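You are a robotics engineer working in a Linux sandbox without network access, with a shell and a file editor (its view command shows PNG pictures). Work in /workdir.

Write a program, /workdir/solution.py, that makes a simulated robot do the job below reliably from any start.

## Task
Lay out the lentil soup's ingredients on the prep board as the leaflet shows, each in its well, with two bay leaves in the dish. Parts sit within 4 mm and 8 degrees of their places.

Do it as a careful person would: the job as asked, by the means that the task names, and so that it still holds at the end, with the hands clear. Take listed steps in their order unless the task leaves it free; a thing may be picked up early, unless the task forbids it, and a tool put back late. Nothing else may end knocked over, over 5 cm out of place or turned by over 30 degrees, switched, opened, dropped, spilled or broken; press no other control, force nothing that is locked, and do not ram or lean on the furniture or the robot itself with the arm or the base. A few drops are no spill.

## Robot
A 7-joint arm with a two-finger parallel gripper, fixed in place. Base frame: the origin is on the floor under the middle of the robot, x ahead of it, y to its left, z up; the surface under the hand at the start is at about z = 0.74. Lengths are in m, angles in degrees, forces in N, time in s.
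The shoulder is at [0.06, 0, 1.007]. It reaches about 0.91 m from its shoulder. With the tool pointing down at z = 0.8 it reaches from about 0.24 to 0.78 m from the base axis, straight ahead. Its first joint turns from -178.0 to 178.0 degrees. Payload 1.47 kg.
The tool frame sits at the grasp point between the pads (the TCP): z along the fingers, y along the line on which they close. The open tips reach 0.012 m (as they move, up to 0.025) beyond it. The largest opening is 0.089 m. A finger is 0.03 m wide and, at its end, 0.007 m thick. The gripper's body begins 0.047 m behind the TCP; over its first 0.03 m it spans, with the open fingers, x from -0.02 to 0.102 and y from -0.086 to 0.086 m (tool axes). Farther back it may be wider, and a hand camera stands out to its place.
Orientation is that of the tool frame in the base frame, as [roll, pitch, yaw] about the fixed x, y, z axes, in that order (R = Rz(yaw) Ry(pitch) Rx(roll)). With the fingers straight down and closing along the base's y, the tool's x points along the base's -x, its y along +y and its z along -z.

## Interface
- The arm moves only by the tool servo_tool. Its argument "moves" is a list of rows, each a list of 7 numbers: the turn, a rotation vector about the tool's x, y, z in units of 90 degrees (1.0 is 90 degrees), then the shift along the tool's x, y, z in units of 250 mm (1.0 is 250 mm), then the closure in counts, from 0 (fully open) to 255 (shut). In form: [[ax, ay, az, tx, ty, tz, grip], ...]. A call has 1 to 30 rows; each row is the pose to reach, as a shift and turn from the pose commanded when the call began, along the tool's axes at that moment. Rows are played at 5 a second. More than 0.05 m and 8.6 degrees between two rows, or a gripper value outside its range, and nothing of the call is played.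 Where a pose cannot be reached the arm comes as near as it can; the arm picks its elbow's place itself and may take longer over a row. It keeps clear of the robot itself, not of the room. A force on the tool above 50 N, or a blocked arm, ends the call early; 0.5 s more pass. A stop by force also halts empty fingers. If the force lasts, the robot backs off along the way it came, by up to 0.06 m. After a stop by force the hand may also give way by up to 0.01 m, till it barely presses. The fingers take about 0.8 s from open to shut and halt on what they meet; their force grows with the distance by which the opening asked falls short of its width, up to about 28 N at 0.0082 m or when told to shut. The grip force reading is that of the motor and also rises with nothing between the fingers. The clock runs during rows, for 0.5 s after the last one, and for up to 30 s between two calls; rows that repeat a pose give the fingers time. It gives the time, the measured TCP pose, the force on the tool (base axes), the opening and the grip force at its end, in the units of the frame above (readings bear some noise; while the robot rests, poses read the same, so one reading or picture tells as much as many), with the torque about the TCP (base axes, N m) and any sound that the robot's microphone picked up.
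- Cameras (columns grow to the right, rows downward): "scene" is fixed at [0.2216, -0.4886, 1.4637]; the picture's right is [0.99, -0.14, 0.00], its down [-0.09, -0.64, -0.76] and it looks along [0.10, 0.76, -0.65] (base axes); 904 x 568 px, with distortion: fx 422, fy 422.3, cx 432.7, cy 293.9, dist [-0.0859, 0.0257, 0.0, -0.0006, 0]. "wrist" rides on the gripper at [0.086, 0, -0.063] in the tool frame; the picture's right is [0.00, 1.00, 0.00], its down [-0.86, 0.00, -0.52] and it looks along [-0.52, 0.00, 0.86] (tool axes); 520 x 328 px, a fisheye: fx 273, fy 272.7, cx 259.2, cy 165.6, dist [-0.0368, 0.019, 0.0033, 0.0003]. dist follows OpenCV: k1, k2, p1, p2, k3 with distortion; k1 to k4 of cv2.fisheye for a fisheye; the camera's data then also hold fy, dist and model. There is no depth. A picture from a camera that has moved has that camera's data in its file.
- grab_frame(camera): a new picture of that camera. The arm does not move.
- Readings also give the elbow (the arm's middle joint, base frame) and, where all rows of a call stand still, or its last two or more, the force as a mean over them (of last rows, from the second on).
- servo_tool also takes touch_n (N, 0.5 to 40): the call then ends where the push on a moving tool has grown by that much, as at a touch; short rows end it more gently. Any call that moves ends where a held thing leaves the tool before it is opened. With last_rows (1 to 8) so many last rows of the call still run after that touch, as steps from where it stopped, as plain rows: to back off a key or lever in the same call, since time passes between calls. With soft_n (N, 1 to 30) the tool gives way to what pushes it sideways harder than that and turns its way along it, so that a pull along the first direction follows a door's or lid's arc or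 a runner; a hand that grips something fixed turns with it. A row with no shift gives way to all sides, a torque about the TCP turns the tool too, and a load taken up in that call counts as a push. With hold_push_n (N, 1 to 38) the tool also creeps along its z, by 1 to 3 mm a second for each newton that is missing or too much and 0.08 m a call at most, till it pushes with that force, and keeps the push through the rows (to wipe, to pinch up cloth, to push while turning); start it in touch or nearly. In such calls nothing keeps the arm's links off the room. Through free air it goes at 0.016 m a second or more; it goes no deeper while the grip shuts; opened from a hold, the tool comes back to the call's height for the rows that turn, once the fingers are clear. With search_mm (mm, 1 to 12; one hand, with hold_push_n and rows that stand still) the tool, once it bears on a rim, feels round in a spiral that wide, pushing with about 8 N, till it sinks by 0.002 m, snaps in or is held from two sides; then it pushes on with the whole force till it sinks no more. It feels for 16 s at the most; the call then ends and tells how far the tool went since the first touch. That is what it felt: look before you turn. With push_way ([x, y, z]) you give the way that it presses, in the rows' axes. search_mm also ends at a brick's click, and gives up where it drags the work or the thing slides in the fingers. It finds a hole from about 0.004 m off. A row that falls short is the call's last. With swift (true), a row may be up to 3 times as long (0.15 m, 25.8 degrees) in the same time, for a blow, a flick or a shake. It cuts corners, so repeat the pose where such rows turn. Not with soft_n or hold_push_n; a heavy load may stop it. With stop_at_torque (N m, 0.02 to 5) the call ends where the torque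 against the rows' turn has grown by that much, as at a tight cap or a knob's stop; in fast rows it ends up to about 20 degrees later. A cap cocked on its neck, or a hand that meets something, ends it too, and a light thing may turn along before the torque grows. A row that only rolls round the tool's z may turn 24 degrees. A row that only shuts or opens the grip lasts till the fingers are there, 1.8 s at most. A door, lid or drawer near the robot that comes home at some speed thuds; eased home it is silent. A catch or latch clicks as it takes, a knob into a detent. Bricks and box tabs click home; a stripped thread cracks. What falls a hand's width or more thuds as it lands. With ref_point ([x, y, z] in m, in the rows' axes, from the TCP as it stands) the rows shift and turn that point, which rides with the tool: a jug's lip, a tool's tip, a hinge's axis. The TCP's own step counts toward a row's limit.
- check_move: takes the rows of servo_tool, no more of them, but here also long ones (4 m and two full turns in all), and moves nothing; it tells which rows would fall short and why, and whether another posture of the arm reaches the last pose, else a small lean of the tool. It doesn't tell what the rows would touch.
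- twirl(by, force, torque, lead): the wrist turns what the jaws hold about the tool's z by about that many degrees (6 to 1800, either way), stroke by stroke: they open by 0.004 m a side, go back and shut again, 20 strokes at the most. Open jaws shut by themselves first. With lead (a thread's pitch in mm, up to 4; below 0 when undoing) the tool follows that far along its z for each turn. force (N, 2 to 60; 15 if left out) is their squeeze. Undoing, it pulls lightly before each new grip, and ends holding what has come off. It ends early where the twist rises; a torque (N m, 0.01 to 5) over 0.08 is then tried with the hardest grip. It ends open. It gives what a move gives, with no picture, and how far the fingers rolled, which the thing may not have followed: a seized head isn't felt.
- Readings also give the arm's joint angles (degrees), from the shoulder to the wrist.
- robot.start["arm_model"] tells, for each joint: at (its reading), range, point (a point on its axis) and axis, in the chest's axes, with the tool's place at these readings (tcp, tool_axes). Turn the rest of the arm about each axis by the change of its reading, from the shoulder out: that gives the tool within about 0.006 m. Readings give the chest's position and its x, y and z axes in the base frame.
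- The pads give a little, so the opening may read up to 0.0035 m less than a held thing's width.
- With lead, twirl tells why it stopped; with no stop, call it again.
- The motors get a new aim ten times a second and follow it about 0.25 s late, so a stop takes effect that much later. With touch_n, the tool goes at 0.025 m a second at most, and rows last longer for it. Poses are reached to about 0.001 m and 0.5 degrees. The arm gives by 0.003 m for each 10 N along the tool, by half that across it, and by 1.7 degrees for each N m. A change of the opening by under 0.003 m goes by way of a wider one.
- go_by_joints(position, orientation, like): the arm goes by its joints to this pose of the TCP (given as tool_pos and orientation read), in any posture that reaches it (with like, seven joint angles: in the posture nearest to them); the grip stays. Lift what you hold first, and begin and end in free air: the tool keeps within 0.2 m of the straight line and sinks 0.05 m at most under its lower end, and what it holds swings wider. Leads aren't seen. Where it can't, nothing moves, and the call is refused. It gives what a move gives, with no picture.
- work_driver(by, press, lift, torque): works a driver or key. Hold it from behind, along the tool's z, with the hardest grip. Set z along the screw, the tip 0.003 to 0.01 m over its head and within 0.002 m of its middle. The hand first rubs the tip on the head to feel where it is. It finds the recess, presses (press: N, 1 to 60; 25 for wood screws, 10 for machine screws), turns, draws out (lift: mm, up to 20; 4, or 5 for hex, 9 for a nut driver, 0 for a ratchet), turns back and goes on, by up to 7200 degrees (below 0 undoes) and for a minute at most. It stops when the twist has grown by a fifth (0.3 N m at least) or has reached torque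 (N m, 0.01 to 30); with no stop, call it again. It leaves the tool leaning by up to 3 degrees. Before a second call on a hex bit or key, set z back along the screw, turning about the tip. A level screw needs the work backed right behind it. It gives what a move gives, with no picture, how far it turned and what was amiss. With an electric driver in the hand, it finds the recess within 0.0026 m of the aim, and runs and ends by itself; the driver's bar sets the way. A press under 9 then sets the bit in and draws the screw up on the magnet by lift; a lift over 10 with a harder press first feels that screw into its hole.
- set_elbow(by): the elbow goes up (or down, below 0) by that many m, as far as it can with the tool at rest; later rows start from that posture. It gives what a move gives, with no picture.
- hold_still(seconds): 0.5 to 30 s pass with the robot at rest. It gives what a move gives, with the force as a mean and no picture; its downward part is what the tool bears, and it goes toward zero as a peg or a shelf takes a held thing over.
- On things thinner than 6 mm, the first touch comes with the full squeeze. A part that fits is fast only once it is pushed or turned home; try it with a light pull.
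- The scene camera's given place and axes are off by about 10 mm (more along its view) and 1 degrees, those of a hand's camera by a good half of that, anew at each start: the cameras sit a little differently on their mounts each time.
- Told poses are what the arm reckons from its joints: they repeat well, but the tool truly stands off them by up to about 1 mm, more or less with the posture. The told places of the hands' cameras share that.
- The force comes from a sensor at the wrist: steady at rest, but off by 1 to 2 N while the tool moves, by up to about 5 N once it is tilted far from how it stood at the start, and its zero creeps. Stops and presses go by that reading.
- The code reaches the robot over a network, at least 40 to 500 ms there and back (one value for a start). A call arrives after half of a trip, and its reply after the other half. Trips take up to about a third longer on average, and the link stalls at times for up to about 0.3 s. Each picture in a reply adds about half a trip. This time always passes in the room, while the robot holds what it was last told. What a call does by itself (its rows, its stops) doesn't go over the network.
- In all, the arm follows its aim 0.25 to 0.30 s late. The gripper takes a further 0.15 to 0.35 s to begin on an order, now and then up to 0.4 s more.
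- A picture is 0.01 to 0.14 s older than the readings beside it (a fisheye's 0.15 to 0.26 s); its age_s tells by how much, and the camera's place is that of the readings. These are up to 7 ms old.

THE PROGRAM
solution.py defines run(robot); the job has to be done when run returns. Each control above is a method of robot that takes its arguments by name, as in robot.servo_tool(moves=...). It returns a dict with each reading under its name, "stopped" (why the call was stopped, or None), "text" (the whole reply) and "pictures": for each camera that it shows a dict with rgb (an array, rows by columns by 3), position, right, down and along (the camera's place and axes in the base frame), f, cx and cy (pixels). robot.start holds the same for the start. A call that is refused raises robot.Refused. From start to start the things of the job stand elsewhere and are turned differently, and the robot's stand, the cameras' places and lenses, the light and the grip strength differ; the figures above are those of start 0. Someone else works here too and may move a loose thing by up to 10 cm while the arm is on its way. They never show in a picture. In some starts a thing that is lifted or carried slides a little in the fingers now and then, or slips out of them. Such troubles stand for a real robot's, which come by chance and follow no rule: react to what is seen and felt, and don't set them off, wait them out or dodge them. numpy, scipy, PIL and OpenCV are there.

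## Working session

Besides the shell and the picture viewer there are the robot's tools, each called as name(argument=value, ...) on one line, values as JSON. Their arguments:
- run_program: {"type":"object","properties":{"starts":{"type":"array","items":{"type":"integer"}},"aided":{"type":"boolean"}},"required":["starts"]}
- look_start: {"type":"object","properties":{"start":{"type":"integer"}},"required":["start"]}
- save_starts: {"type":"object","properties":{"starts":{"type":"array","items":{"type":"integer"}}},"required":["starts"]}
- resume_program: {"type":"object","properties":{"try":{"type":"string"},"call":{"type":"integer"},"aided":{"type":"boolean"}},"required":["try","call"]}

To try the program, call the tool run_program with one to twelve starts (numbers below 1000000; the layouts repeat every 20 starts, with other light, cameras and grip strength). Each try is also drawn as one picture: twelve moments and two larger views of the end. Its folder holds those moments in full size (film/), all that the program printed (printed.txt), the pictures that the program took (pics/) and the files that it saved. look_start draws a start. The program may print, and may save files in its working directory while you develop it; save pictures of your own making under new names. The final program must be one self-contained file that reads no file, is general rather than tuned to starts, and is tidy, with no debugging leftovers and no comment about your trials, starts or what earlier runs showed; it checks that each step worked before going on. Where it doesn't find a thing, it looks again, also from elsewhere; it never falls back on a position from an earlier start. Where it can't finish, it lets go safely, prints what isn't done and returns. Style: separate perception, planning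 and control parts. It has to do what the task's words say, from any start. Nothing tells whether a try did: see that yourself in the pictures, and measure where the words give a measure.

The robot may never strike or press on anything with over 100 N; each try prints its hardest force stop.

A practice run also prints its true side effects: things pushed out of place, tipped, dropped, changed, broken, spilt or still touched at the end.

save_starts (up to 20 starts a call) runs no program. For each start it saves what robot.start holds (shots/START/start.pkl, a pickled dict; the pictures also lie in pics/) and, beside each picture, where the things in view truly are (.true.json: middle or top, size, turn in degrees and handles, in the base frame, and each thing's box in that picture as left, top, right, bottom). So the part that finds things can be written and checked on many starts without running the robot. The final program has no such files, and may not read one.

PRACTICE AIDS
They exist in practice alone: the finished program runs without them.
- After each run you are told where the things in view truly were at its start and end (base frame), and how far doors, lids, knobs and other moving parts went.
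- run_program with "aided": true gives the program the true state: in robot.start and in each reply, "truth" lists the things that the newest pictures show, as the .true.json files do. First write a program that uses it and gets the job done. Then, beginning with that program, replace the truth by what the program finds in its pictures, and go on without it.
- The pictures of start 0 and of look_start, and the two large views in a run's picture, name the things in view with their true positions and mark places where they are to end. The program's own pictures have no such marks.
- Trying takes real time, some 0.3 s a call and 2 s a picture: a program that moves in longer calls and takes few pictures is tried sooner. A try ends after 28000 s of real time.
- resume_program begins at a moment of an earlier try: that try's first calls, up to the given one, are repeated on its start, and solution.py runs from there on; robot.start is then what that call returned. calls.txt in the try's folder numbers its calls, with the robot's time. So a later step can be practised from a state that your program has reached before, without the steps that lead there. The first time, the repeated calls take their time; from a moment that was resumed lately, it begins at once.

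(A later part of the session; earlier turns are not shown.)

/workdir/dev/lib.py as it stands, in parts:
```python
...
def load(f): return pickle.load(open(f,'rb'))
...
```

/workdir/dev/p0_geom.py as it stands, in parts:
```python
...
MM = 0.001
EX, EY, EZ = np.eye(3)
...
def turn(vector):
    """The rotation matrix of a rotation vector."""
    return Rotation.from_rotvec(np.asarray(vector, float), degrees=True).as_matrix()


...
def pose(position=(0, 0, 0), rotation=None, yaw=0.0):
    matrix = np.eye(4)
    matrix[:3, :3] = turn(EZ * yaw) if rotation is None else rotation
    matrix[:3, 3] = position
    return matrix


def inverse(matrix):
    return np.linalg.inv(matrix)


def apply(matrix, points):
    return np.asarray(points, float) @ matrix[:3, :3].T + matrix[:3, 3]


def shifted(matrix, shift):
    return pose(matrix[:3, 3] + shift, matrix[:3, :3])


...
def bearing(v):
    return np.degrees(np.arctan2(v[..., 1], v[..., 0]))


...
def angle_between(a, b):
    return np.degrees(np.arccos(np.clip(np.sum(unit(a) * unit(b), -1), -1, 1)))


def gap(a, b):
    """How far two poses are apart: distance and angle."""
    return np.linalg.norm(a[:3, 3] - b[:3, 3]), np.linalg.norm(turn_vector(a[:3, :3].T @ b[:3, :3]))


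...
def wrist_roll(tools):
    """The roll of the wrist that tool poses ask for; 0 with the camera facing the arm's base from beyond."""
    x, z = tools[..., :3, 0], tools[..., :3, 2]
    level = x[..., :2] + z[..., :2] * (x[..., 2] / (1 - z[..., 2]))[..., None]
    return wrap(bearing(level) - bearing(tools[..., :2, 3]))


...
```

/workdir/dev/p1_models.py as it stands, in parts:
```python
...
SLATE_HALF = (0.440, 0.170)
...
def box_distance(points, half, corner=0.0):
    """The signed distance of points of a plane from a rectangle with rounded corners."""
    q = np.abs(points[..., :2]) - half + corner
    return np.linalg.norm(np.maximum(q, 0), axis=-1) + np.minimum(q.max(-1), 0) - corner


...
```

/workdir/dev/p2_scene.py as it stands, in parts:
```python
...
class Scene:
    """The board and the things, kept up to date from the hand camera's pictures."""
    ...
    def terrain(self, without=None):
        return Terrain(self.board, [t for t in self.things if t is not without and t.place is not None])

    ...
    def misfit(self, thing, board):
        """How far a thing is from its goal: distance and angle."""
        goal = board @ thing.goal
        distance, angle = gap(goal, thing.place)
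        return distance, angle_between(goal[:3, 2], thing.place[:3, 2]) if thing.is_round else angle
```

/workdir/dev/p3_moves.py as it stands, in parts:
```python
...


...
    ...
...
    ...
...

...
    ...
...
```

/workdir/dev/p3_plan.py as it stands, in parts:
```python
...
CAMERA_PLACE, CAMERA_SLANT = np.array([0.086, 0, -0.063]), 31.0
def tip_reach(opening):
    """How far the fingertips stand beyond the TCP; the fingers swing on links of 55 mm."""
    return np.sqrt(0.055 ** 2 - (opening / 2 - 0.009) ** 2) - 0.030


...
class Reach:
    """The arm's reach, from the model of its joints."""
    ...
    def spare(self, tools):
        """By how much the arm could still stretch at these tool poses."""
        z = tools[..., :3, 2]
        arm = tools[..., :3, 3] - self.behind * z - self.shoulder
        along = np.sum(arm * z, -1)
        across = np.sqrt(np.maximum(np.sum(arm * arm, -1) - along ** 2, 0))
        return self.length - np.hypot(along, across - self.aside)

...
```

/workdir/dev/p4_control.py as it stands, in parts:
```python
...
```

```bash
# the leans that they may have about that line; its width there; the opening that squeezes it enough; how far
# beyond that point the fingertips reach, at most and at least; and how far they keep over the ground.
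Hold = collections.namedtuple("Hold", "point bearings leans width squeeze cover least_cover ground_gap")
ALL_ROUND, ANY_LEAN = range(0, 180, 10), range(-48, 49, 8)
TIN_HOLD = Hold((0, 0, 5), ALL_ROUND, ANY_LEAN, 40, 0, 9.5, -1, 1.8)
HOLDS = {
    "jar": Hold((0, 0, 17), ALL_ROUND, ANY_LEAN, 56, 0, 15, 6, 2),
    "coriander": TIN_HOLD,
    "cumin": TIN_HOLD,
    "oregano": TIN_HOLD,
    "tomato": Hold((0, 0, -1), ALL_ROUND, ANY_LEAN, 52, 47.5, 10, 3, 1),
    "onion": Hold((0, 0, 1), ALL_ROUND, ANY_LEAN, 50, 46, 10, 3, 1),
    "potato": Hold((0, 0, 0), [90], ANY_LEAN, 43, 38.5, 10, 2, 1),
    "squash": Hold((0, 0, 0), [90], [0], 38, 35.2, 9, 5, -1),
    "sausage": Hold((0, 2.5, 0), [90], [0], 28, 25.2, 4, 1, 0.3),
    "dish": Hold((0, 0, 1.5), range(0, 360, 10), [0], 6, 0, 0, -2, 0.5),
    "leaf": Hold((12, 0, 0), None, range(-16, 17, 8), 2, 0, 0, -1, 1)}
DISH_WALL = (0.0405, 18.0)  # where the dish is pinched: the wall's radius, and the fingers' slant
APPROACH_ROOM, RELEASE_ROOM = 0.020, 0.010
# A leaf is let go aslant with its stalk down, so that it falls flat on its place.
LEAF_RELEASE = pose([-0.024, 0, 0], turn(EY * -45)) @ pose([0.030, 0, 0])

# One move of a thing: the tool's pose at the pick, the thing's pose in the tool's frame, and its target on the board.
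Move = collections.namedtuple("Move", "hold pick grip target")


def straightened(leaf):
    """The pose that a leaf in a slot takes between upright fingers."""
    normal = leaf[:3, 2]
    level = unit(normal * (1, 1, 0))
    return pose(leaf[:3, 3], turn(unit(np.cross(normal, level)) * angle_between(normal, level)) @ leaf[:3, :3])


def grasps(thing, hold, place):
    """The tool's poses, in the thing's frame, at which it can be pinched."""
    tools, down = [], -place[2, :3]
    for across in [EZ] if hold.bearings is None else map(heading, hold.bearings):
        point, along = np.array(hold.point) * MM, unit(down - (down @ across) * across)
        if thing.kind == "dish":
            slant = turn(np.cross(EZ, across) * DISH_WALL[1])
            point, along, across = point + across * DISH_WALL[0], slant @ -EZ, slant @ across
        for lean, y in itertools.product(hold.leans, (across, -across)):
            z = turn(across * lean) @ along
            tools.append(pose(point + z * (hold.cover * MM - tip_reach(hold.width * MM)), np.c_[np.cross(y, z), y, z]))
    return np.array(tools)


def way_out(tool):
    """The most upward direction in which the fingers can slide off what is between them."""
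    return unit(EZ - tool[2, 1] * tool[:3, 1])


def viewing_pose(point, distance, spin, lean):
    """The tool's pose at which the camera looks at a point."""
    rotation = hand_rotation(spin, lean, spin)
    return pose(point - rotation @ (CAMERA_PLACE + distance * turn(EY * -CAMERA_SLANT) @ EZ), rotation)


def carried(tools, points):
    """Points of the tool's frame at each of these tool poses."""
    return points @ tools[:, :3, :3].transpose(0, 2, 1) + tools[:, None, :3, 3]


class Planner:
    """Chooses grasps, viewpoints and routes."""

    def __init__(self, scene, reach):
        self.scene, self.reach = scene, reach

    @staticmethod
    def crowding(terrain, tools, opening):
        """A cost that grows as the hand comes near to things, and is infinite where it might touch any."""
        points = carried(tools, hand_points(opening))
        cost = np.where(terrain.headroom(points).min(1) < -1.5 * MM, np.inf, 0)
        for margin, price in ((0.004, np.inf), (0.008, 2.0), (0.014, 0.7)):
            cost += np.where(terrain.headroom(points, margin, False).min(1) < 0.7 * margin, price, 0)
        return cost

    def targets(self, thing):
        """Where a thing may be let go, in the board's frame, with a price for each; the dear ones need a second move."""
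        if thing.kind == "leaf":
            return np.array([thing.goal @ LEAF_RELEASE]), np.zeros(1)
        yaws = np.arange(-180, 180, 10) if WELLS[thing.name][4] else np.zeros(1)
        prices = np.abs(yaws) / 120 if thing.is_round else (yaws != 0) * (8 + np.abs(yaws) / 10)
        return np.array([thing.goal @ pose(yaw=yaw) for yaw in yaws]), prices

    def move(self, thing, tool):
        """The best move of a thing toward its goal, with the hand now at this pose; None if there is none."""
        terrain, hold = self.scene.terrain(thing), HOLDS[thing.kind]
        place = straightened(thing.place) if thing.kind == "leaf" else thing.place
        tools, (targets, prices) = grasps(thing, hold, place), self.targets(thing)
        picks, drops = place @ tools, self.scene.board @ targets[:, None] @ tools
        near = np.linalg.norm(tool[:3, 3] - thing.middle) < 0.12
        bounds = (self.reach.strain(picks) + self.reach.strain(picks + np.outer([0, 0, 0.05, 0], [0, 0, 0, 1]))
                  + near * np.linalg.norm(picks[:, :3, :3] - tool[:3, :3], axis=(1, 2)) * 4
                  + self.reach.strain(drops) + prices[:, None])
        width, best, least = hold.width * MM, None, np.inf
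        tips = np.array(list(itertools.product((-0.015, 0.015), np.outer((-1, 1), (width / 2, width / 2 + 0.007)).ravel(),
                                               [tip_reach(width)])))
        for batch in np.array_split(np.argsort(bounds, axis=None), bounds.size // 120 + 1):
            target, grasp = np.unravel_index(batch, bounds.shape)
            if bounds[target[0], grasp[0]] >= least:
                break
            ends = picks[grasp], drops[target, grasp]
            back = np.max([(hold.ground_gap * MM - terrain.clear_of_ground(carried(end, tips)).min(1))
                           / np.maximum(-end[:, 2, 2], 0.1) for end in ends] + [np.zeros(len(batch))], axis=0)
            for end in ends:
                end[:, :3, 3] -= end[:, :3, 2] * back[:, None]
            cost = (bounds[target, grasp] + np.where(back > (hold.cover - hold.least_cover) * MM, np.inf, back / 0.003)
                    + self.crowding(terrain, ends[0], min(width + APPROACH_ROOM, FULL_OPENING))
                    + self.crowding(terrain, ends[1], width + RELEASE_ROOM))
            index = cost.argmin()
            if cost[index] < least:
                pick = ends[0][index]
                best, least = Move(hold, pick, inverse(pick) @ place, targets[target[index]]), cost[index]
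        return best

    def hover(self, thing, move):
        """The pose from which the hand looks at a thing before it goes down to it."""
        top = apply(thing.place, thing.shape.corners)[:, 2].max()
        out = way_out(move.pick)
        return shifted(move.pick, out * max(0.05, (top + 0.04 - move.pick[2, 3]) / out[2]))

    def viewpoint(self, point, distance, tool, spins=range(0, 360, 15), leans=(0,), away_from=(), without=None):
        """A pose from which the camera sees a point, from another side than the given directions."""
        terrain = self.scene.terrain(without)
        tools = np.array([viewing_pose(point, distance + extra, spin, lean)
                          for extra in (0, 0.04) for spin in spins for lean in leans])
        eyes = carried(tools, CAMERA_PLACE[None])[:, 0]
        cost = (self.reach.strain(tools) + np.abs(wrist_roll(tools) - wrist_roll(tool)) / 150
                + np.linalg.norm(eyes - point, axis=1) / 0.04 + 3 * terrain.hidden(point + 0.01 * EZ, eyes)
                + sum(np.maximum(45 - angle_between(eyes - point, other), 0) / 8 for other in away_from)
                + np.where(self.scene.terrain().headroom(carried(tools, hand_points(FULL_OPENING)), 0.02).min(1) < 0.02,
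                           np.inf, 0))
        return tools[cost.argmin()] if np.isfinite(cost.min()) else None

    def route(self, start, end, opening, load=None):
        """Tool poses from start to end.  An empty hand goes over all things; a load is kept low, and led round them."""
        line = np.concatenate([start[None], path_steps(start, end, 0.015, 7)])
        span, shares = end[:3, 3] - start[:3, 3], np.linspace(0, np.pi, len(line))
        points, bends, margin, floor = hand_points(opening), [(0, 0)], 0.014, -np.inf
        if load:
            points = np.vstack([points, apply(load.grip, load.thing.shape.spots[:200])])
            bends = itertools.product(np.linspace(-0.24, 0.24, 7), (0, -0.08, 0.08))
            margin = 0.010
        elif np.hypot(*span[:2]) > 0.03:
            floor = self.scene.board[2, 3] + 0.11
        terrain, routes = self.scene.terrain(load and load.thing), []
        for bulge, wiggle in bends:
            tools = line.copy()
            tools[:, :3, 3] += np.outer(bulge * np.sin(shares) + wiggle * np.sin(2 * shares), np.cross(EZ, span))
            along = np.r_[0, np.cumsum(np.linalg.norm(np.diff(tools[:, :2, 3], axis=0), axis=1))]
            needed = np.maximum(tools[:, 2, 3] + margin - terrain.headroom(carried(tools, points), margin).min(1), floor)
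            slack = np.maximum(np.abs(along - along[:, None]) - 0.015, 0)
            tools[:, 2, 3] = np.maximum(tools[:, 2, 3], np.max(needed - 0.8 * slack, axis=1))
            cost = (np.mean(tools[:, 2, 3] - line[:, 2, 3]) + 0.01) * (along[-1] + 0.05)
            routes.append((cost + np.any(self.reach.spare(tools) < 0.004), tools))
        return [*min(routes, key=lambda route: route[0])[1], end]
E
python3 - <<'E'
s=open('/workdir/dev/p2_scene.py').read()
s=s.replace('''    def hidden(self, points, eye):''','''    def clear_of_ground(self, points):
        cells, height = self.locate(points)
        return height - self.RIMS[cells]

    def hidden(self, points, eye):''').replace('''    LEAFLET =''','''    RIMS = cv2.dilate(GROUND, np.ones((3, 3)))
    LEAFLET =''')
open('/workdir/dev/p2_scene.py','w').write(s)
E
cat > p4_control.py <<'E'


# =============================================================================
# Control: the arm, and the job.
# =============================================================================

class Trouble(Exception):
    """A step didn't go as planned."""


Load = collections.namedtuple("Load", "thing grip")


class Arm:
    """Moves the tool through poses of the base frame."""

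    def __init__(self, robot):
        self.robot, self.reading, self.opening = robot, robot.start, FULL_OPENING

    @property
    def tool(self):
        return tool_pose(self.reading)

    @property
    def width(self):
        return self.reading["gripper_width"]

    def play(self, tools, **options):
        """Plays poses as rows; tells why that was stopped, if it was."""
        closure = float(np.clip(255 * (1 - self.opening / FULL_OPENING), 0, 255))
        for first in range(0, len(tools), 30):
            steps = inverse(self.tool) @ np.array(tools[first:first + 30])
            rows = np.c_[turn_vector(steps[:, :3, :3]) / 90, steps[:, :3, 3] / 0.25, np.full(len(steps), closure)]
            try:
                self.reading = self.robot.servo_tool(moves=rows.tolist(), **options)
            except self.robot.Refused as refusal:
                raise Trouble(f"a move was refused: {refusal}") from refusal
            if self.reading["stopped"]:
                return self.reading["stopped"]
        return None

    def rows(self, stations, step):
        """Poses through these stations, a step apart at most, and two more that let the arm settle."""
        tools = [self.tool]
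        for station in stations:
            tools += list(path_steps(tools[-1], station, min(step, 0.02), 3.5))
        kept = [tools[0]]
        for tool, following in zip(tools[1:], tools[2:] + [None]):
            if following is None or np.any(np.greater(gap(kept[-1], following), (step + 1e-4, 7.1))):
                kept.append(tool)
        return kept[1:] + kept[-1:] * 2

    def go(self, *stations, step=0.04):
        stopped = self.play(self.rows(stations, step))
        if stopped or np.any(np.greater(gap(self.tool, stations[-1]), (0.004, 2))):
            raise Trouble(stopped or "the arm fell short")

    def go_exactly(self, tool):
        for _ in range(3):
            if np.any(np.greater(gap(self.tool, tool), (0.0003, 0.3))):
                self.go(tool, step=0.01)

    def feel(self, tool, force, step):
        """Goes to a pose, or as far as the first touch; tells how far short it ends."""
        stopped = self.play(self.rows([tool], step), touch_n=force)
        if stopped and "left the tool" in stopped:
            raise Trouble(stopped)
        return gap(self.tool, tool)[0]

    def wriggle_down(self):
        """Feels round for the well with a thing that bears on its rim."""
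        self.play([self.tool] * 3, hold_push_n=6, search_mm=3, push_way=(-self.tool[2, :3]).tolist())

    def grip(self, opening):
        self.opening = opening
        if self.play([self.tool]):
            self.reading = self.robot.hold_still(seconds=0.5)

    def swing(self, tool, joints):
        """Goes to a pose by the joints, into the posture nearest to the given one."""
        orientation = Rotation.from_matrix(tool[:3, :3]).as_euler("xyz", degrees=True)
        try:
            self.reading = self.robot.go_by_joints(position=tool[:3, 3].tolist(), orientation=orientation.tolist(),
                                                   like=joints.tolist())
        except self.robot.Refused:
            pass
        self.go(tool)

    def picture(self, camera):
        return self.robot.grab_frame(camera=camera)["pictures"][camera]


ATTEMPTS = 6
GOOD_ENOUGH = (0.0028, 5.5)


class Job:
    """Finds the kit, and lays its parts out one after the other."""

    def __init__(self, robot):
        self.arm, self.scene, self.reach = Arm(robot), Scene(), Reach(robot.start)
        self.planner, self.load = Planner(self.scene, self.reach), None

    # Looking

    def look(self):
        view = View(self.arm.picture("wrist"), self.scene.camera)
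        view.mask_hand(self.arm.tool, self.arm.width)
        return view

    def travel(self, tool, opening=None):
        widest = max(self.arm.opening, opening or 0)
        stations = self.planner.route(self.arm.tool, tool, widest)
        self.arm.opening = opening or self.arm.opening
        self.arm.go(*stations)

    def look_at(self, point, distance, **wishes):
        tool = self.planner.viewpoint(point, distance, self.arm.tool, **wishes)
        if tool is None:
            raise Trouble("there is no place to look from")
        self.travel(tool, FULL_OPENING)
        return self.look()

    def look_down(self, x, y=0.0):
        """A picture from straight above a point of the board's frame."""
        spins = bearing(self.scene.board[:3, 1]) + np.array([0, 180])
        return self.look_at(apply(self.scene.board, (x, y, 0)), 0.26, spins=spins, leans=[CAMERA_SLANT])

    def find_board(self):
        """Finds the board in the fixed camera's picture, then measures it with the hand's camera."""
        for _ in range(3):
            overview = View(self.arm.picture("scene"), Camera())
            for _, guess in board_candidates(overview, np.array([0.25, 0, BOARD_HEIGHT]), 1.0, 0.008, 3):
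                tools = np.array([viewing_pose(guess[:3, 3], 0.28, bearing(guess[:3, 1]) + spin, CAMERA_SLANT)
                                  for spin in (0, 180)])
                strain = self.reach.strain(tools)
                if np.isfinite(strain.min()):
                    self.arm.swing(tools[strain.argmin()], self.reach.posture(tools[strain.argmin()]))
                    view = self.look()
                    if self.scene.spot_board(view, guess) and self.measure_board(view):
                        return True
            aside = pose(yaw=50) @ pose([0.35, 0, 1.05], hand_rotation(bearing(self.arm.tool[:3, 3]) * 0))
            self.arm.swing(aside, self.reach.posture(aside))
        return False

    def measure_board(self, view):
        views, middle = [view], self.scene.board[:3, 3]
        for distance, spin in ((0.24, 70), (0.24, -70)):
            views.append(self.look_at(middle, distance, spins=bearing(middle) + spin + np.array([-15, 0, 15])))
        return self.scene.calibrate(views)

    def survey(self):
        """Looks over the slate for the things whose places aren't known."""
        for spots in (((0.31, 0), (-0.32, 0)), ((0, 0), (-0.28, -0.1), (0.28, -0.1)), ((0.36, 0.06), (-0.36, 0.06))):
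            for spot in spots:
                missing = [t for t in self.scene.things if t.place is None and t.kind != "leaf"]
                if missing:
                    view = self.look_down(*spot)
                    for thing in missing:
                        self.scene.search(thing, [view])

    def two_views(self, thing, first=None):
        """Pictures of a thing from two sides."""
        views = [first or self.look_at(thing.middle, 0.17, without=thing)]
        return views + [self.look_at(thing.middle, 0.17, away_from=[views[0].eye - thing.middle], without=thing)]

    def find_leaves(self):
        rack = self.scene.rack
        faces = [self.look_at(rack.middle + EZ * 0.025, 0.17, spins=bearing(rack.place[:3, 0]) + side + np.arange(-45, 46, 15))
                 for side in (0, 180)]
        self.scene.follow(rack, faces)
        for leaf in self.scene.parts:
            if leaf.kind == "leaf" and leaf.place is None:
                self.scene.search_rack(leaf, faces)

    def find(self, thing):
        """Looks for a thing that isn't where it was thought to be: near that place first, then everywhere."""
        if thing.place is not None:
            views = self.two_views(thing)
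            if self.scene.follow(thing, views) or self.scene.search(thing, views):
                return
            thing.place = None
        if thing.kind == "leaf":
            self.find_leaves()
        else:
            self.survey()

    # Handling

    def approach(self, thing):
        """Brings the hand over a thing, wherever that now is, and gives the move to make."""
        for _ in range(6):
            move = self.planner.move(thing, self.arm.tool)
            if move is None:
                raise Trouble("there is no way to hold it")
            self.travel(self.planner.hover(thing, move), move.hold.width * MM + APPROACH_ROOM)
            view, before = self.look(), thing.place
            self.scene.forget_missing(view, thing)
            if thing.kind != "leaf" and not (self.scene.follow(thing, [view]) or self.scene.search(thing, [view])):
                raise Trouble("it isn't where it was")
            if any(other.place is None for other in self.scene.things if other.kind != "leaf"):
                self.survey()
            elif gap(before, thing.place)[0] < 0.006:
                move = self.planner.move(thing, self.arm.tool)
                if move and gap(move.pick, self.arm.tool)[1] < 15:
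                    return move, view
        raise Trouble("it doesn't stay in place")

    def take(self, thing, move):
        """Goes down to a thing and grips it; gives its fit between the fingers before it is lifted."""
        self.arm.go_exactly(self.planner.hover(thing, move))
        if self.arm.feel(move.pick, 6, 0.005) > 0.002:
            raise Trouble("something is in the way")
        self.arm.go_exactly(move.pick)
        before = None
        if thing.kind != "leaf":
            before = self.scene.in_hand(thing, self.look(), self.arm.tool, move.grip)
            if before.quality < LIKELY:
                raise Trouble("it isn't between the fingers")
        self.arm.grip(move.hold.squeeze * MM)
        self.load = Load(thing, move.grip)
        if not max(self.arm.opening + 0.0008, (move.hold.width - 5) * MM) < self.arm.width < (move.hold.width + 4) * MM:
            raise Trouble("the grip is wrong")
        return before

    def aim(self, move, before):
        """The tool's pose that sets the load on its target, from a picture that shows both."""
        thing, view = self.load.thing, self.look()
        if before:
            now = self.scene.in_hand(thing, view, self.arm.tool, move.grip)
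            if now.quality < LIKELY:
                raise Trouble("it isn't seen in the hand")
            self.load = Load(thing, now.place if thing.shape.label else now.place @ inverse(before.place) @ move.grip)
        return self.scene.board_in([view]) @ move.target @ inverse(self.load.grip)

    def set_down(self, move, before):
        """Carries the load to its target, lowers it till it touches, and lets go."""
        thing, drop = self.load.thing, self.scene.board @ move.target @ inverse(move.grip)
        lift = EZ * (0.035 if thing.kind == "leaf" else WELL_DEPTH + 0.012)
        self.arm.go(*self.planner.route(self.arm.tool, shifted(drop, lift), move.hold.width * MM, self.load), step=0.02)
        for _ in range(3):
            drop = self.aim(move, before)
            self.arm.go(shifted(drop, lift), step=0.01)
            self.arm.go_exactly(shifted(drop, EZ * (WELL_DEPTH + 0.003)))
            short = self.arm.feel(shifted(drop, -EZ * 0.002 * (thing.kind != "leaf")), 3, 0.0015)
            if short > 0.006 and thing.shape.label:
                self.arm.wriggle_down()
                short = self.arm.tool[2, 3] - drop[2, 3]
            if short < 0.006:
                break
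            self.arm.go(shifted(drop, lift), step=0.01)
        else:
            raise Trouble("it doesn't go into its place")
        self.release(move.hold.width * MM + RELEASE_ROOM * (0.6 if thing.kind == "leaf" else 1))
        thing.place = self.scene.board @ (thing.goal if thing.kind == "leaf" else move.target)

    def release(self, opening):
        self.arm.grip(opening)
        self.load, out = None, way_out(self.arm.tool)
        self.arm.go(shifted(self.arm.tool, out * 0.025), step=0.005)
        self.arm.go(shifted(self.arm.tool, EZ * 0.04))

    def let_go(self):
        """After trouble: sets down what the hand may still hold, and withdraws."""
        if self.load:
            self.load.thing.place = self.arm.tool @ self.load.grip
            if self.arm.width > self.arm.opening + 0.0008:
                self.arm.feel(shifted(self.arm.tool, -EZ * 0.08), 3, 0.003)
        self.release(min(max(self.arm.opening, self.arm.width + RELEASE_ROOM), FULL_OPENING))

    def inspect(self, thing):
        """Looks at a thing from two sides; tells whether it sits in its place."""
        views = self.two_views(thing)
        if not self.scene.follow(thing, views):
            raise Trouble("it isn't where it was put")
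        return np.all(np.less(self.scene.misfit(thing, self.scene.board_in(views)), GOOD_ENOUGH))

    def lay_out(self, thing):
        """Brings one thing to its place; gives what is amiss if that fails."""
        amiss, doubt = "it isn't found", thing.place is None
        for _ in range(ATTEMPTS):
            try:
                if doubt:
                    self.find(thing)
                if thing.place is None:
                    continue
                if not doubt or self.scene.misfit(thing, self.scene.board)[0] > 0.005 or not self.inspect(thing):
                    move, _ = self.approach(thing)
                    self.set_down(move, self.take(thing, move))
                    if not self.inspect(thing):
                        amiss, doubt = "it doesn't sit right", False
                        continue
                return None
            except Trouble as trouble:
                amiss, doubt = str(trouble), True
                self.let_go()
        return amiss

    def carry_out(self):
        """Does the job; gives what isn't done."""
        if not self.find_board():
            return ["the prep board isn't found"]
        self.survey()
        self.find_leaves()
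        faults = {thing.name: self.lay_out(thing) for thing in self.scene.parts}
        self.look_down(0)
        return [f"{name}: {fault}" for name, fault in faults.items() if fault]


def run(robot):
    faults = Job(robot).carry_out()
    print("Not done: " + "; ".join(faults) if faults else "All parts are in their places.")
E
cat > dev_tail.py <<'E'


# ---- development logging ----
import pickle, traceback, time
LOG = open('log.txt', 'w'); PICS = []; DEV = {'job': None, 'truth': {}, 'tag': '', 'cur': None}
KINDS_T = {'lentil jar':'jar','salad tomato':'tomato','pearl onion':'onion','baby potato':'potato','squash quarter':'squash','sausage link':'sausage','herb dish':'dish','fresh bay leaf':'leaf','cumin tin':'cumin','coriander tin':'coriander','oregano tin':'oregano','paprika tin':'paprika'}
def log(*a):
    j = DEV['job']; print('%6.1f' % (j.arm.reading['clock'] if j else 0), *a, file=LOG, flush=True)
def rel(P):
    Q = inverse(DEV['job'].scene.board) @ P
    return '(%.1f %.1f %.1f y%.0f t%.0f)' % (*Q[:3, 3] * 1000, bearing(Q[:3, 0]), angle_between(Q[:3, 2], EZ))
def true_of(thing, near):
    ts = [t for t in DEV['truth'] if KINDS_T.get(t['name']) == thing.kind]
    if not ts: return ''
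    t = min(ts, key=lambda t: np.linalg.norm(near - t['centre'])); B = DEV['job'].scene.board
    c = np.array(t['centre']) - EZ * .0045 * (thing.kind == 'onion')
    return 'TRUE(%.1f %.1f %.1f y%.0f t%.0f)' % (*apply(inverse(B), c) * 1000, wrap(t['yaw'] - bearing(B[:3, 0])), t['tilt'])
def patch(cls, name, after=None, before=None):
    f = getattr(cls, name)
    def g(self, *a, **k):
        if before: before(self, *a, **k)
        old = DEV['tag']
        if cls is Job and name != 'look': DEV['tag'] = name
        try: r = f(self, *a, **k)
        except Trouble as t:
            if not getattr(t, 'seen', 0): t.seen = 1; log('TROUBLE in', name, t)
            raise
        finally: DEV['tag'] = old
        if after: after(self, r, *a, **k)
        return r
    setattr(cls, name, g)
def _picture(self, camera):
    f = self.robot.grab_frame(camera=camera); DEV['truth'] = f.get('truth') or []
    j = DEV['job']; p = f['pictures'][camera]
    if camera == 'wrist':
        PICS.append(dict(tag=DEV['tag'], pic={**p, 'rgb': cv2.imencode('.png', p['rgb'])[1]}, tool=self.tool, width=self.width, truth=DEV['truth'], cur=DEV['cur'], clock=self.reading['clock'],
                         places={t.name: t.place for t in j.scene.things}, load=j.load and j.load.grip))
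    return p
Arm.picture = _picture
def _play(self, r, tools, **k):
    o = self.reading
    if r or o.get('heard'): log('    stop:', r, o.get('heard'), k, 'F', o['wrist_force'])
    if 'search_mm' in k: log('    search:', o['text'][-300:].replace('\n', ' | '))
patch(Arm, 'play', _play)
patch(Arm, 'feel', lambda s, r, *a: log('    feel short %.1f' % (r * 1000), 'F', s.reading['wrist_force'], 'w', s.width))
patch(Arm, 'go_exactly', lambda s, r, T: gap(s.tool, T)[0] > .0003 and log('    residual', gap(s.tool, T)))
patch(Arm, 'grip', lambda s, r, w: log('    grip %.1f -> %.1f' % (w * 1000, s.width * 1000), s.reading['grip_force'], 'N'))
def _adopt(s, r, thing, views, fits, needed):
    q = sorted([round(float(f.quality), 2) for f in fits], reverse=True)[:3]
    if r or q and q[0] > .2 or thing.name == DEV['cur']:
        log('    fit', DEV['tag'], '#%d' % (len(PICS) - 1), thing.name, q, rel(thing.place) if r else 'NO ' + (rel(max(fits, key=lambda f: f.quality).place) if fits else ''), true_of(thing, thing.middle if thing.place is not None else np.zeros(3)))
patch(Scene, 'adopt', _adopt)
def _inhand(s, r, thing, view, tool, grip):
    d = r.place @ inverse(grip)
    log('    inhand #%d q%.2f' % (len(PICS) - 1, r.quality), np.round((r.place[:3, 3] - grip[:3, 3]) * 1000, 1), np.round(turn_vector(d[:3, :3])), rel(tool @ r.place), true_of(thing, tool[:3, 3]))
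patch(Scene, 'in_hand', _inhand)
patch(Scene, 'calibrate', lambda s, r, v: log('board', np.round(s.board[:3, 3], 4), round(bearing(s.board[:3, 0]), 2), 'cam', np.round(s.camera.error * [1e3, 1e3, 1e3, 1, 1, 1], 2), s.camera.grey, r))
patch(Scene, 'board_in', lambda s, r, v: np.linalg.norm(r[:3, 3] - s.board[:3, 3]) > .0006 and log('    local board', rel(r)))
def _forget(s, r, view, but):
    for t in s.things:
        if t.place is None and t.kind != 'leaf': log('    MISSING', t.name)
patch(Scene, 'forget_missing', _forget)
def _move(s, r, thing, tool):
    if r is None: return log('    NO PLAN')
    drop = s.scene.board @ r.target @ inverse(r.grip); tip = apply(inverse(r.grip), EZ * tip_reach(r.hold.width * MM))
    log('    plan lean %.0f/%.0f roll %.0f/%.0f tip %.1f spare %.3f' % (angle_between(r.pick[:3, 2], -EZ), angle_between(drop[:3, 2], -EZ), wrist_roll(r.pick), wrist_roll(drop), (tip[2] - thing.shape.low[2]) * 1000, s.reach.spare(r.pick)), 'target', rel(s.scene.board @ r.target))
patch(Planner, 'move', _move)
def _start(s, thing): DEV['cur'] = thing.name; log('==', thing.name)
patch(Job, 'lay_out', lambda s, r, thing: log('  done' if r is None else '  FAILED ' + r), _start)
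patch(Job, 'inspect', lambda s, r, thing: log('    inspect', r, np.round(np.multiply(s.scene.misfit(thing, s.scene.board), (1000, 1)), 1)))
for _n in ('find', 'survey', 'approach', 'take', 'aim', 'set_down', 'let_go', 'find_leaves', 'find_board'): patch(Job, _n)
_init = Job.__init__
def _jinit(self, robot): _init(self, robot); DEV['job'] = self
Job.__init__ = _jinit
_run = run
def run(robot):
    try: globals().get('experiment', _run)(robot)
    except Exception: log(traceback.format_exc()); print(traceback.format_exc()[-600:])
    j = DEV['job']
    for t in DEV['truth']:
        if t['name'] in KINDS_T: log('END', t['name'], np.round(apply(inverse(j.scene.board), t['centre']) * 1000, 1), round(wrap(t['yaw'] - bearing(j.scene.board[:3, 0]))), t['tilt'])
    pickle.dump(dict(pics=PICS, board=j.scene.board, error=j.scene.camera.error, grey=j.scene.camera.grey), open('log.pkl', 'wb'))
E
cat > build.py <<'E'
import sys
parts=['p0_geom.py','p1_models.py','p1_shapes.py','p2_view.py','p2_fit.py','p2_marks.py','p2_scene.py','p3_plan.py','p3_moves.py','p4_control.py']
s=''.join(open('/workdir/dev/'+p).read() for p in parts+sys.argv[1:])
open('/workdir/solution.py','w').write(s); print(len(s.splitlines()),'lines')
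E
python3 - <<'E'
s=open('/workdir/dev/p0_geom.py').read()
s=s.replace('''import cv2
import numpy as np
from scipy.spatial.transform import Rotation
''','''"""Lays out the lentil soup's ingredients on the prep board, in the leaflet's order.

Perception fits models of the board and the things to the hand camera's pictures.  Planning chooses
grasps, viewpoints and routes over a height map.  Control moves each part, looks whether it sits in its
place, and finds it and moves it again where it doesn't.
"""

import collections
import functools
import itertools

import cv2
import numpy as np
from scipy import ndimage
from scipy.interpolate import CubicSpline
from scipy.spatial.transform import Rotation
''')
open('/workdir/dev/p0_geom.py','w').write(s)
s=open('/workdir/dev/lib.py').read()
s=s.replace("['p0_geom.py','p1_models.py','p1_shapes.py','p3_plan.py','p2_view.py','p2_fit.py','p2_marks.py']","['p0_geom.py','p1_models.py','p1_shapes.py','p2_view.py','p2_fit.py','p2_marks.py','p2_scene.py','p3_plan.py','p3_moves.py','p4_control.py']")
open('/workdir/dev/lib.py','w').write(s)
E
python3 build.py dev_tail.py
```

```text
1543 lines
```

```bash
cd /workdir/dev && cat > t7.py <<'E'
from lib import *
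st=load('../shots/0/start.pkl');S=Scene();R=Reach(st);P=Planner(S,R);S.board=B=pose([.528,.222,.772],yaw=-45)
init={'sausage':(-395,-70,86),'squash':(-270,110,8),'first potato':(-326,-111,70),'second potato':(-245,-87,105),'onion':(-390,100,0),'tomato':(-295,5,0),'jar':(255,110,0),'oregano':(395,30,0),'cumin':(245,15,0),'coriander':(345,115,0),'dish':(262,-100,0),'paprika':(320,25,0),'rack':(385,-115.7,0)}
for t in S.things:
    if t.name in init: u,v,y=init[t.name];t.place=B@pose([u*MM,v*MM,-.02-t.shape.low[2]],yaw=y)
    else: t.place=B@pose([.37 if 'first' in t.name else .41,-.1155,.015],turn(EY*-78))
tool=viewing_pose(B[:3,3],.28,45,31)
if __name__=='__main__':
  for t in S.parts:
    for rep in range(3):
        t0=time.time();m=P.move(t,tool);t1=time.time()
        if m is None: print(t.name,'none');break
        drop=B@m.target@inverse(m.grip);tip=apply(inverse(m.grip),EZ*tip_reach(m.hold.width*MM))
        h=P.hover(t,m);r0=P.route(tool,h,.07);r=np.array(P.route(m.pick,shifted(drop,EZ*.024),m.hold.width*MM,Load(t,m.grip)));t2=time.time()
        foot=apply(inverse(B),(r@m.grip)[:,:3,3])*1000;foot[:,2]+=t.shape.low[2]*1000
        print(t.name,'%.1f %.1fs lean %.0f/%.0f roll %.0f/%.0f tip %.1f spare %.3f yaw %.0f hover %.0f'%(t1-t0,t2-t1,angle_between(m.pick[:3,2],-EZ),angle_between(drop[:3,2],-EZ),wrist_roll(m.pick),wrist_roll(drop),(tip[2]-t.shape.low[2])*1000,R.spare(m.pick),bearing(m.target[:3,0]),gap(h,m.pick)[0]*1000),'foot',foot[::4,2].round().astype(int),'v',foot[::8,1].round().astype(int))
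        t.place=B@(t.goal if t.kind=='leaf' else m.target);tool=shifted(drop,EZ*.06)
        v1=P.viewpoint(t.middle,.17,tool,without=t);e1=apply(v1,CAMERA_PLACE);v2=P.viewpoint(t.middle,.17,v1,away_from=[e1-t.middle],without=t);print('     views roll',wrist_roll(v1).round(),wrist_roll(v2).round(),np.linalg.norm(e1-t.middle).round(2),'%.1fs'%(time.time()-t2));tool=v2
        if S.misfit(t,B)[1]<5:break
E
python3 t7.py
```

```text
jar 0.1 0.1s lean 16/16 roll 6/-22 tip 45.6 spare 0.055 yaw 0 hover 59 foot [-10  10  10  10  10  10  10  12] v [110  77  64  74]
     views roll -22.0 82.0 0.17 0.1s
coriander 0.1 0.1s lean 24/24 roll 1/-13 tip 19.9 spare 0.031 yaw 0 hover 50 foot [-10 -10  -5   9  10] v [115 154 102]
     views roll -18.0 87.0 0.17 0.1s
cumin 0.1 0.0s lean 0/0 roll -30/-48 tip 14.5 spare 0.070 yaw 0 hover 50 foot [-10  10  10  10  12] v [15 -4 82]
     views roll -53.0 51.0 0.17 0.1s
oregano 0.1 0.1s lean 16/16 roll -23/-55 tip 17.9 spare 0.020 yaw 0 hover 50 foot [-10  13 -10  -7  -3   6  34  36] v [ 30 123 164 134]
     views roll -60.0 75.0 0.17 0.1s
tomato 0.2 0.0s lean 0/0 roll -18/6 tip 13.0 spare 0.216 yaw 0 hover 50 foot [-10  -3  10  10  12] v [5 2 0]
     views roll 1.0 -104.0 0.17 0.1s
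onion 0.5 0.1s lean 8/8 roll 35/59 tip 15.1 spare 0.129 yaw 0 hover 50 foot [-10 -10  -7   7  12  12] v [100  -1 -13]
     views roll 39.0 -64.0 0.17 0.1s
first potato 0.0 0.1s lean 0/0 roll -35/-67 tip 13.0 spare 0.317 yaw 0 hover 50 foot [-10 -10  -3  10  11  35  19] v [-111 -165  -79    6]
     views roll -67.0 38.0 0.17 0.1s
second potato 0.0 0.1s lean 0/0 roll 11/-62 tip 13.0 spare 0.317 yaw 0 hover 50 foot [-10  10  10  10   9  21  12] v [-87 -76 -82  16]
     views roll -62.0 43.0 0.17 0.1s
squash 0.0 0.1s lean 0/0 roll 93/118 tip 11.0 spare 0.119 yaw 0 hover 50 foot [-10  -5  10  15  10  10  12] v [110 -16 -80 -82]
     views roll 103.0 -2.0 0.17 0.1s
sausage 0.0 0.1s lean 0/0 roll -25/-76 tip 12.3 spare 0.250 yaw 0 hover 50 foot [-10 -10  -7  10  10  12] v [-70 -75 -80]
     views roll -75.0 29.0 0.17 0.1s
dish 0.0 0.0s lean 18/18 roll 14/2 tip 16.0 spare 0.167 yaw 0 hover 50 foot [-10  10  10] v [-100  -70]
     views roll 7.0 -98.0 0.17 0.1s
first leaf 0.0 0.0s lean 0/45 roll 55/38 tip 0.6 spare 0.062 yaw 0 hover 50 foot [44 20 24 50 39] v [-115 -122  -59]
     views roll 36.0 -69.0 0.17 0.1s
second leaf 0.0 0.0s lean 0/45 roll 56/39 tip 0.6 spare 0.029 yaw 0 hover 50 foot [44 36 23 36 50] v [-115  -73  -91]
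     views roll 37.0 -67.0 0.17 0.1s
```

```bash
cd /workdir/dev && python3 - <<'E'
s=open('p3_moves.py').read()
s=s.replace('''            cost = (np.mean(tools[:, 2, 3] - line[:, 2, 3]) + 0.01) * (along[-1] + 0.05)
            routes.append((cost + np.any(self.reach.spare(tools) < 0.004), tools))''','''            stray = box_distance(apply(terrain.into, tools[:, :3, 3]), np.subtract(SLATE_HALF, 0.05))
            cost = (np.mean(tools[:, 2, 3] - line[:, 2, 3]) + 0.01) * (along[-1] + 0.05)
            routes.append((cost + max(stray.max() - max(stray[0], stray[-1], 0), 0)
                           + np.any(self.reach.spare(tools) < 0.004), tools))''')
open('p3_moves.py','w').write(s)
E
python3 t7.py | grep -v views; python3 build.py dev_tail.py
```

```text
jar 0.1 0.1s lean 16/16 roll 6/-22 tip 45.6 spare 0.055 yaw 0 hover 59 foot [-10  10  10  10  10  10  10  12] v [110  77  64  74]
coriander 0.1 0.0s lean 24/24 roll 1/-13 tip 19.9 spare 0.031 yaw 0 hover 50 foot [-10 -10  -1  10  10] v [115  99  84]
cumin 0.1 0.0s lean 0/0 roll -30/-48 tip 14.5 spare 0.070 yaw 0 hover 50 foot [-10  10  10  10  12] v [15 -4 82]
oregano 0.1 0.1s lean 16/16 roll -23/-55 tip 17.9 spare 0.020 yaw 0 hover 50 foot [16 28 28  8 10 10 10 10] v [ 30  26 -20  -4]
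tomato 0.2 0.0s lean 0/0 roll -18/6 tip 13.0 spare 0.216 yaw 0 hover 50 foot [-10  -3  10  10  12] v [5 2 0]
onion 0.5 0.0s lean 8/8 roll 35/59 tip 15.1 spare 0.129 yaw 0 hover 50 foot [-10 -10  -7   7  12  12] v [100  -1 -13]
first potato 0.0 0.1s lean 0/0 roll -35/-67 tip 13.0 spare 0.317 yaw 0 hover 50 foot [ 1 28 24 10 10 17 12] v [-111  -95 -102    6]
second potato 0.0 0.1s lean 0/0 roll 11/-62 tip 13.0 spare 0.317 yaw 0 hover 50 foot [-10  10  10  10   9  21  12] v [-87 -76 -82  16]
squash 0.0 0.1s lean 0/0 roll 93/118 tip 11.0 spare 0.119 yaw 0 hover 50 foot [-10  -5  10  15  10  10  12] v [110 -16 -80 -82]
sausage 0.0 0.0s lean 0/0 roll -25/-76 tip 12.3 spare 0.250 yaw 0 hover 50 foot [-10 -10  -7  10  10  12] v [-70 -75 -80]
dish 0.0 0.0s lean 18/18 roll 14/2 tip 16.0 spare 0.167 yaw 0 hover 50 foot [-10  10  10] v [-100  -70]
first leaf 0.0 0.0s lean 0/45 roll 55/38 tip 0.6 spare 0.062 yaw 0 hover 50 foot [44 31 24 50 39] v [-115 -105  -59]
second leaf 0.0 0.0s lean 0/45 roll 56/39 tip 0.6 spare 0.029 yaw 0 hover 50 foot [44 36 23 36 50] v [-115  -73  -91]
1545 lines
```

run_program(starts=[0,2,7], aided=true)

```text
start 0: the program ran to its end; ended at 877 s after 437 calls; force stops 0; side effects: none; picture: runs/011_start0/film.png
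truly, at the start (base frame, m): prep board middle [0.528, 0.222, 0.762], turned -45.0 degrees; sausage link middle [0.199, 0.452, 0.766], turned 41.0 degrees; squash quarter middle [0.415, 0.491, 0.772], turned -37.0 degrees; baby potato middle [0.219, 0.374, 0.772], turned 25.0 degrees; baby potato middle [0.293, 0.334, 0.772], turned 60.0 degrees; pearl onion middle [0.323, 0.568, 0.778], turned -25.0 degrees; salad tomato middle [0.323, 0.434, 0.774], turned -45.0 degrees; lentil jar middle [0.786, 0.119, 0.795], turned -45.0 degrees; oregano tin middle [0.829, -0.036, 0.771], turned -45.0 degrees; cumin tin middle [0.712, 0.059, 0.771], turned -45.0 degrees; coriander tin middle [0.853, 0.059, 0.771], turned -45.0 degrees; herb dish middle [0.643, -0.034, 0.766], turned -45.0 degrees; fresh bay leaf middle [0.708, -0.121, 0.787], turned -50.0 degrees; fresh bay leaf middle [0.736, -0.15, 0.787], turned -50.0 degrees; slate board middle [0.528, 0.222, 0.759], turned -45.0 degrees
truly, at the end (base frame, m): prep board middle [0.528, 0.222, 0.762], turned -45.0 degrees; sausage link middle [0.4, 0.235, 0.774], turned -45.0 degrees; squash quarter middle [0.489, 0.144, 0.78], turned -46.0 degrees; baby potato middle [0.54, 0.221, 0.78], turned -43.0 degrees; baby potato middle [0.595, 0.177, 0.78], turned -48.0 degrees; pearl onion middle [0.433, 0.317, 0.786], turned -25.0 degrees; salad tomato middle [0.484, 0.266, 0.782], turned -48.0 degrees; lentil jar middle [0.49, 0.375, 0.803], turned -44.0 degrees; oregano tin middle [0.551, 0.316, 0.779], turned -45.0 degrees; cumin tin middle [0.604, 0.263, 0.779], turned -45.0 degrees; coriander tin middle [0.657, 0.209, 0.779], turned -45.0 degrees; herb dish middle [0.568, 0.083, 0.774], turned -50.0 degrees; fresh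 bay leaf middle [0.577, 0.09, 0.766], turned -47.0 degrees; fresh bay leaf middle [0.561, 0.075, 0.766], turned -46.0 degrees; slate board middle [0.528, 0.222, 0.759], turned -45.0 degrees; paprika tin middle [0.772, 0.013, 0.771], turned -45.0 degrees
Not done: oregano: it isn't where it was put

start 2: the program ran to its end; ended at 904 s after 470 calls; force stops 0; side effects: none; picture: runs/011_start2/film.png
truly, at the start (base frame, m): prep board middle [0.539, 0.221, 0.762], turned -44.0 degrees; sausage link middle [0.207, 0.446, 0.766], turned 42.0 degrees; squash quarter middle [0.422, 0.488, 0.772], turned -36.0 degrees; baby potato middle [0.227, 0.368, 0.772], turned 26.0 degrees; baby potato middle [0.302, 0.329, 0.772], turned 61.0 degrees; pearl onion middle [0.329, 0.564, 0.778], turned -24.0 degrees; salad tomato middle [0.331, 0.43, 0.774], turned -44.0 degrees; lentil jar middle [0.799, 0.122, 0.795], turned -44.0 degrees; oregano tin middle [0.843, -0.033, 0.771], turned -44.0 degrees; cumin tin middle [0.725, 0.061, 0.771], turned -44.0 degrees; coriander tin middle [0.867, 0.063, 0.771], turned -44.0 degrees; herb dish middle [0.657, -0.034, 0.766], turned -44.0 degrees; fresh bay leaf middle [0.724, -0.12, 0.787], turned -49.0 degrees; fresh bay leaf middle [0.752, -0.148, 0.787], turned -49.0 degrees
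truly, at the end (base frame, m): prep board middle [0.539, 0.221, 0.762], turned -44.0 degrees; sausage link middle [0.411, 0.233, 0.774], turned -43.0 degrees; squash quarter middle [0.5, 0.144, 0.78], turned -45.0 degrees; baby potato middle [0.549, 0.22, 0.78], turned -44.0 degrees; baby potato middle [0.606, 0.179, 0.78], turned -45.0 degrees; pearl onion middle [0.442, 0.314, 0.786], turned -25.0 degrees; salad tomato middle [0.495, 0.263, 0.782], turned -42.0 degrees; lentil jar middle [0.499, 0.373, 0.803], turned -46.0 degrees; oregano tin middle [0.561, 0.315, 0.779], turned -44.0 degrees; cumin tin middle [0.615, 0.262, 0.779], turned -43.0 degrees; coriander tin middle [0.669, 0.21, 0.779], turned -44.0 degrees; herb dish middle [0.581, 0.082, 0.774], turned -47.0 degrees; fresh bay leaf middle [0.59, 0.089, 0.766], turned -46.0 degrees; fresh bay leaf middle [0.575, 0.074, 0.766], turned -45.0 degrees; slate board middle [0.539, 0.221, 0.759], turned -44.0 degrees; recipe leaflet middle [0.757, 0.436, 0.873], turned -45.0 degrees
Not done: oregano: it isn't where it was put

start 7: the program ran to its end; ended at 1081 s after 580 calls; force stops 0; side effects: none; picture: runs/011_start7/film.png
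truly, at the start (base frame, m): prep board middle [0.536, 0.229, 0.762], turned -45.0 degrees; sausage link middle [0.206, 0.456, 0.766], turned 41.0 degrees; squash quarter middle [0.421, 0.496, 0.772], turned -37.0 degrees; baby potato middle [0.226, 0.378, 0.772], turned 25.0 degrees; baby potato middle [0.3, 0.339, 0.772], turned 60.0 degrees; pearl onion middle [0.328, 0.573, 0.778], turned -25.0 degrees; salad tomato middle [0.33, 0.439, 0.774], turned -45.0 degrees; lentil jar middle [0.795, 0.128, 0.795], turned -45.0 degrees; oregano tin middle [0.839, -0.027, 0.771], turned -45.0 degrees; cumin tin middle [0.722, 0.067, 0.771], turned -45.0 degrees; coriander tin middle [0.863, 0.069, 0.771], turned -45.0 degrees; herb dish middle [0.653, -0.026, 0.766], turned -45.0 degrees; fresh bay leaf middle [0.719, -0.113, 0.787], turned -50.0 degrees; fresh bay leaf middle [0.748, -0.141, 0.787], turned -49.0 degrees; slate board middle [0.536, 0.229, 0.759], turned -45.0 degrees
truly, at the end (base frame, m): prep board middle [0.536, 0.229, 0.762], turned -45.0 degrees; sausage link middle [0.408, 0.24, 0.774], turned -45.0 degrees; squash quarter middle [0.499, 0.15, 0.78], turned -43.0 degrees; baby potato middle [0.546, 0.228, 0.78], turned -44.0 degrees; baby potato middle [0.604, 0.186, 0.78], turned -44.0 degrees; pearl onion middle [0.44, 0.323, 0.786], turned -22.0 degrees; salad tomato middle [0.495, 0.269, 0.782], turned -45.0 degrees; lentil jar middle [0.497, 0.381, 0.803], turned -43.0 degrees; oregano tin middle [0.559, 0.322, 0.779], turned -46.0 degrees; cumin tin middle [0.612, 0.27, 0.779], turned -44.0 degrees; coriander tin middle [0.666, 0.217, 0.779], turned -44.0 degrees; herb dish middle [0.578, 0.09, 0.774], turned -45.0 degrees; fresh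 bay leaf middle [0.587, 0.097, 0.766], turned -43.0 degrees; fresh bay leaf middle [0.57, 0.081, 0.766], turned -43.0 degrees; slate board middle [0.536, 0.229, 0.759], turned -45.0 degrees; recipe leaflet middle [0.746, 0.441, 0.873], turned -44.0 degrees
Not done: oregano: it isn't where it was put; tomato: it isn't where it was put
```

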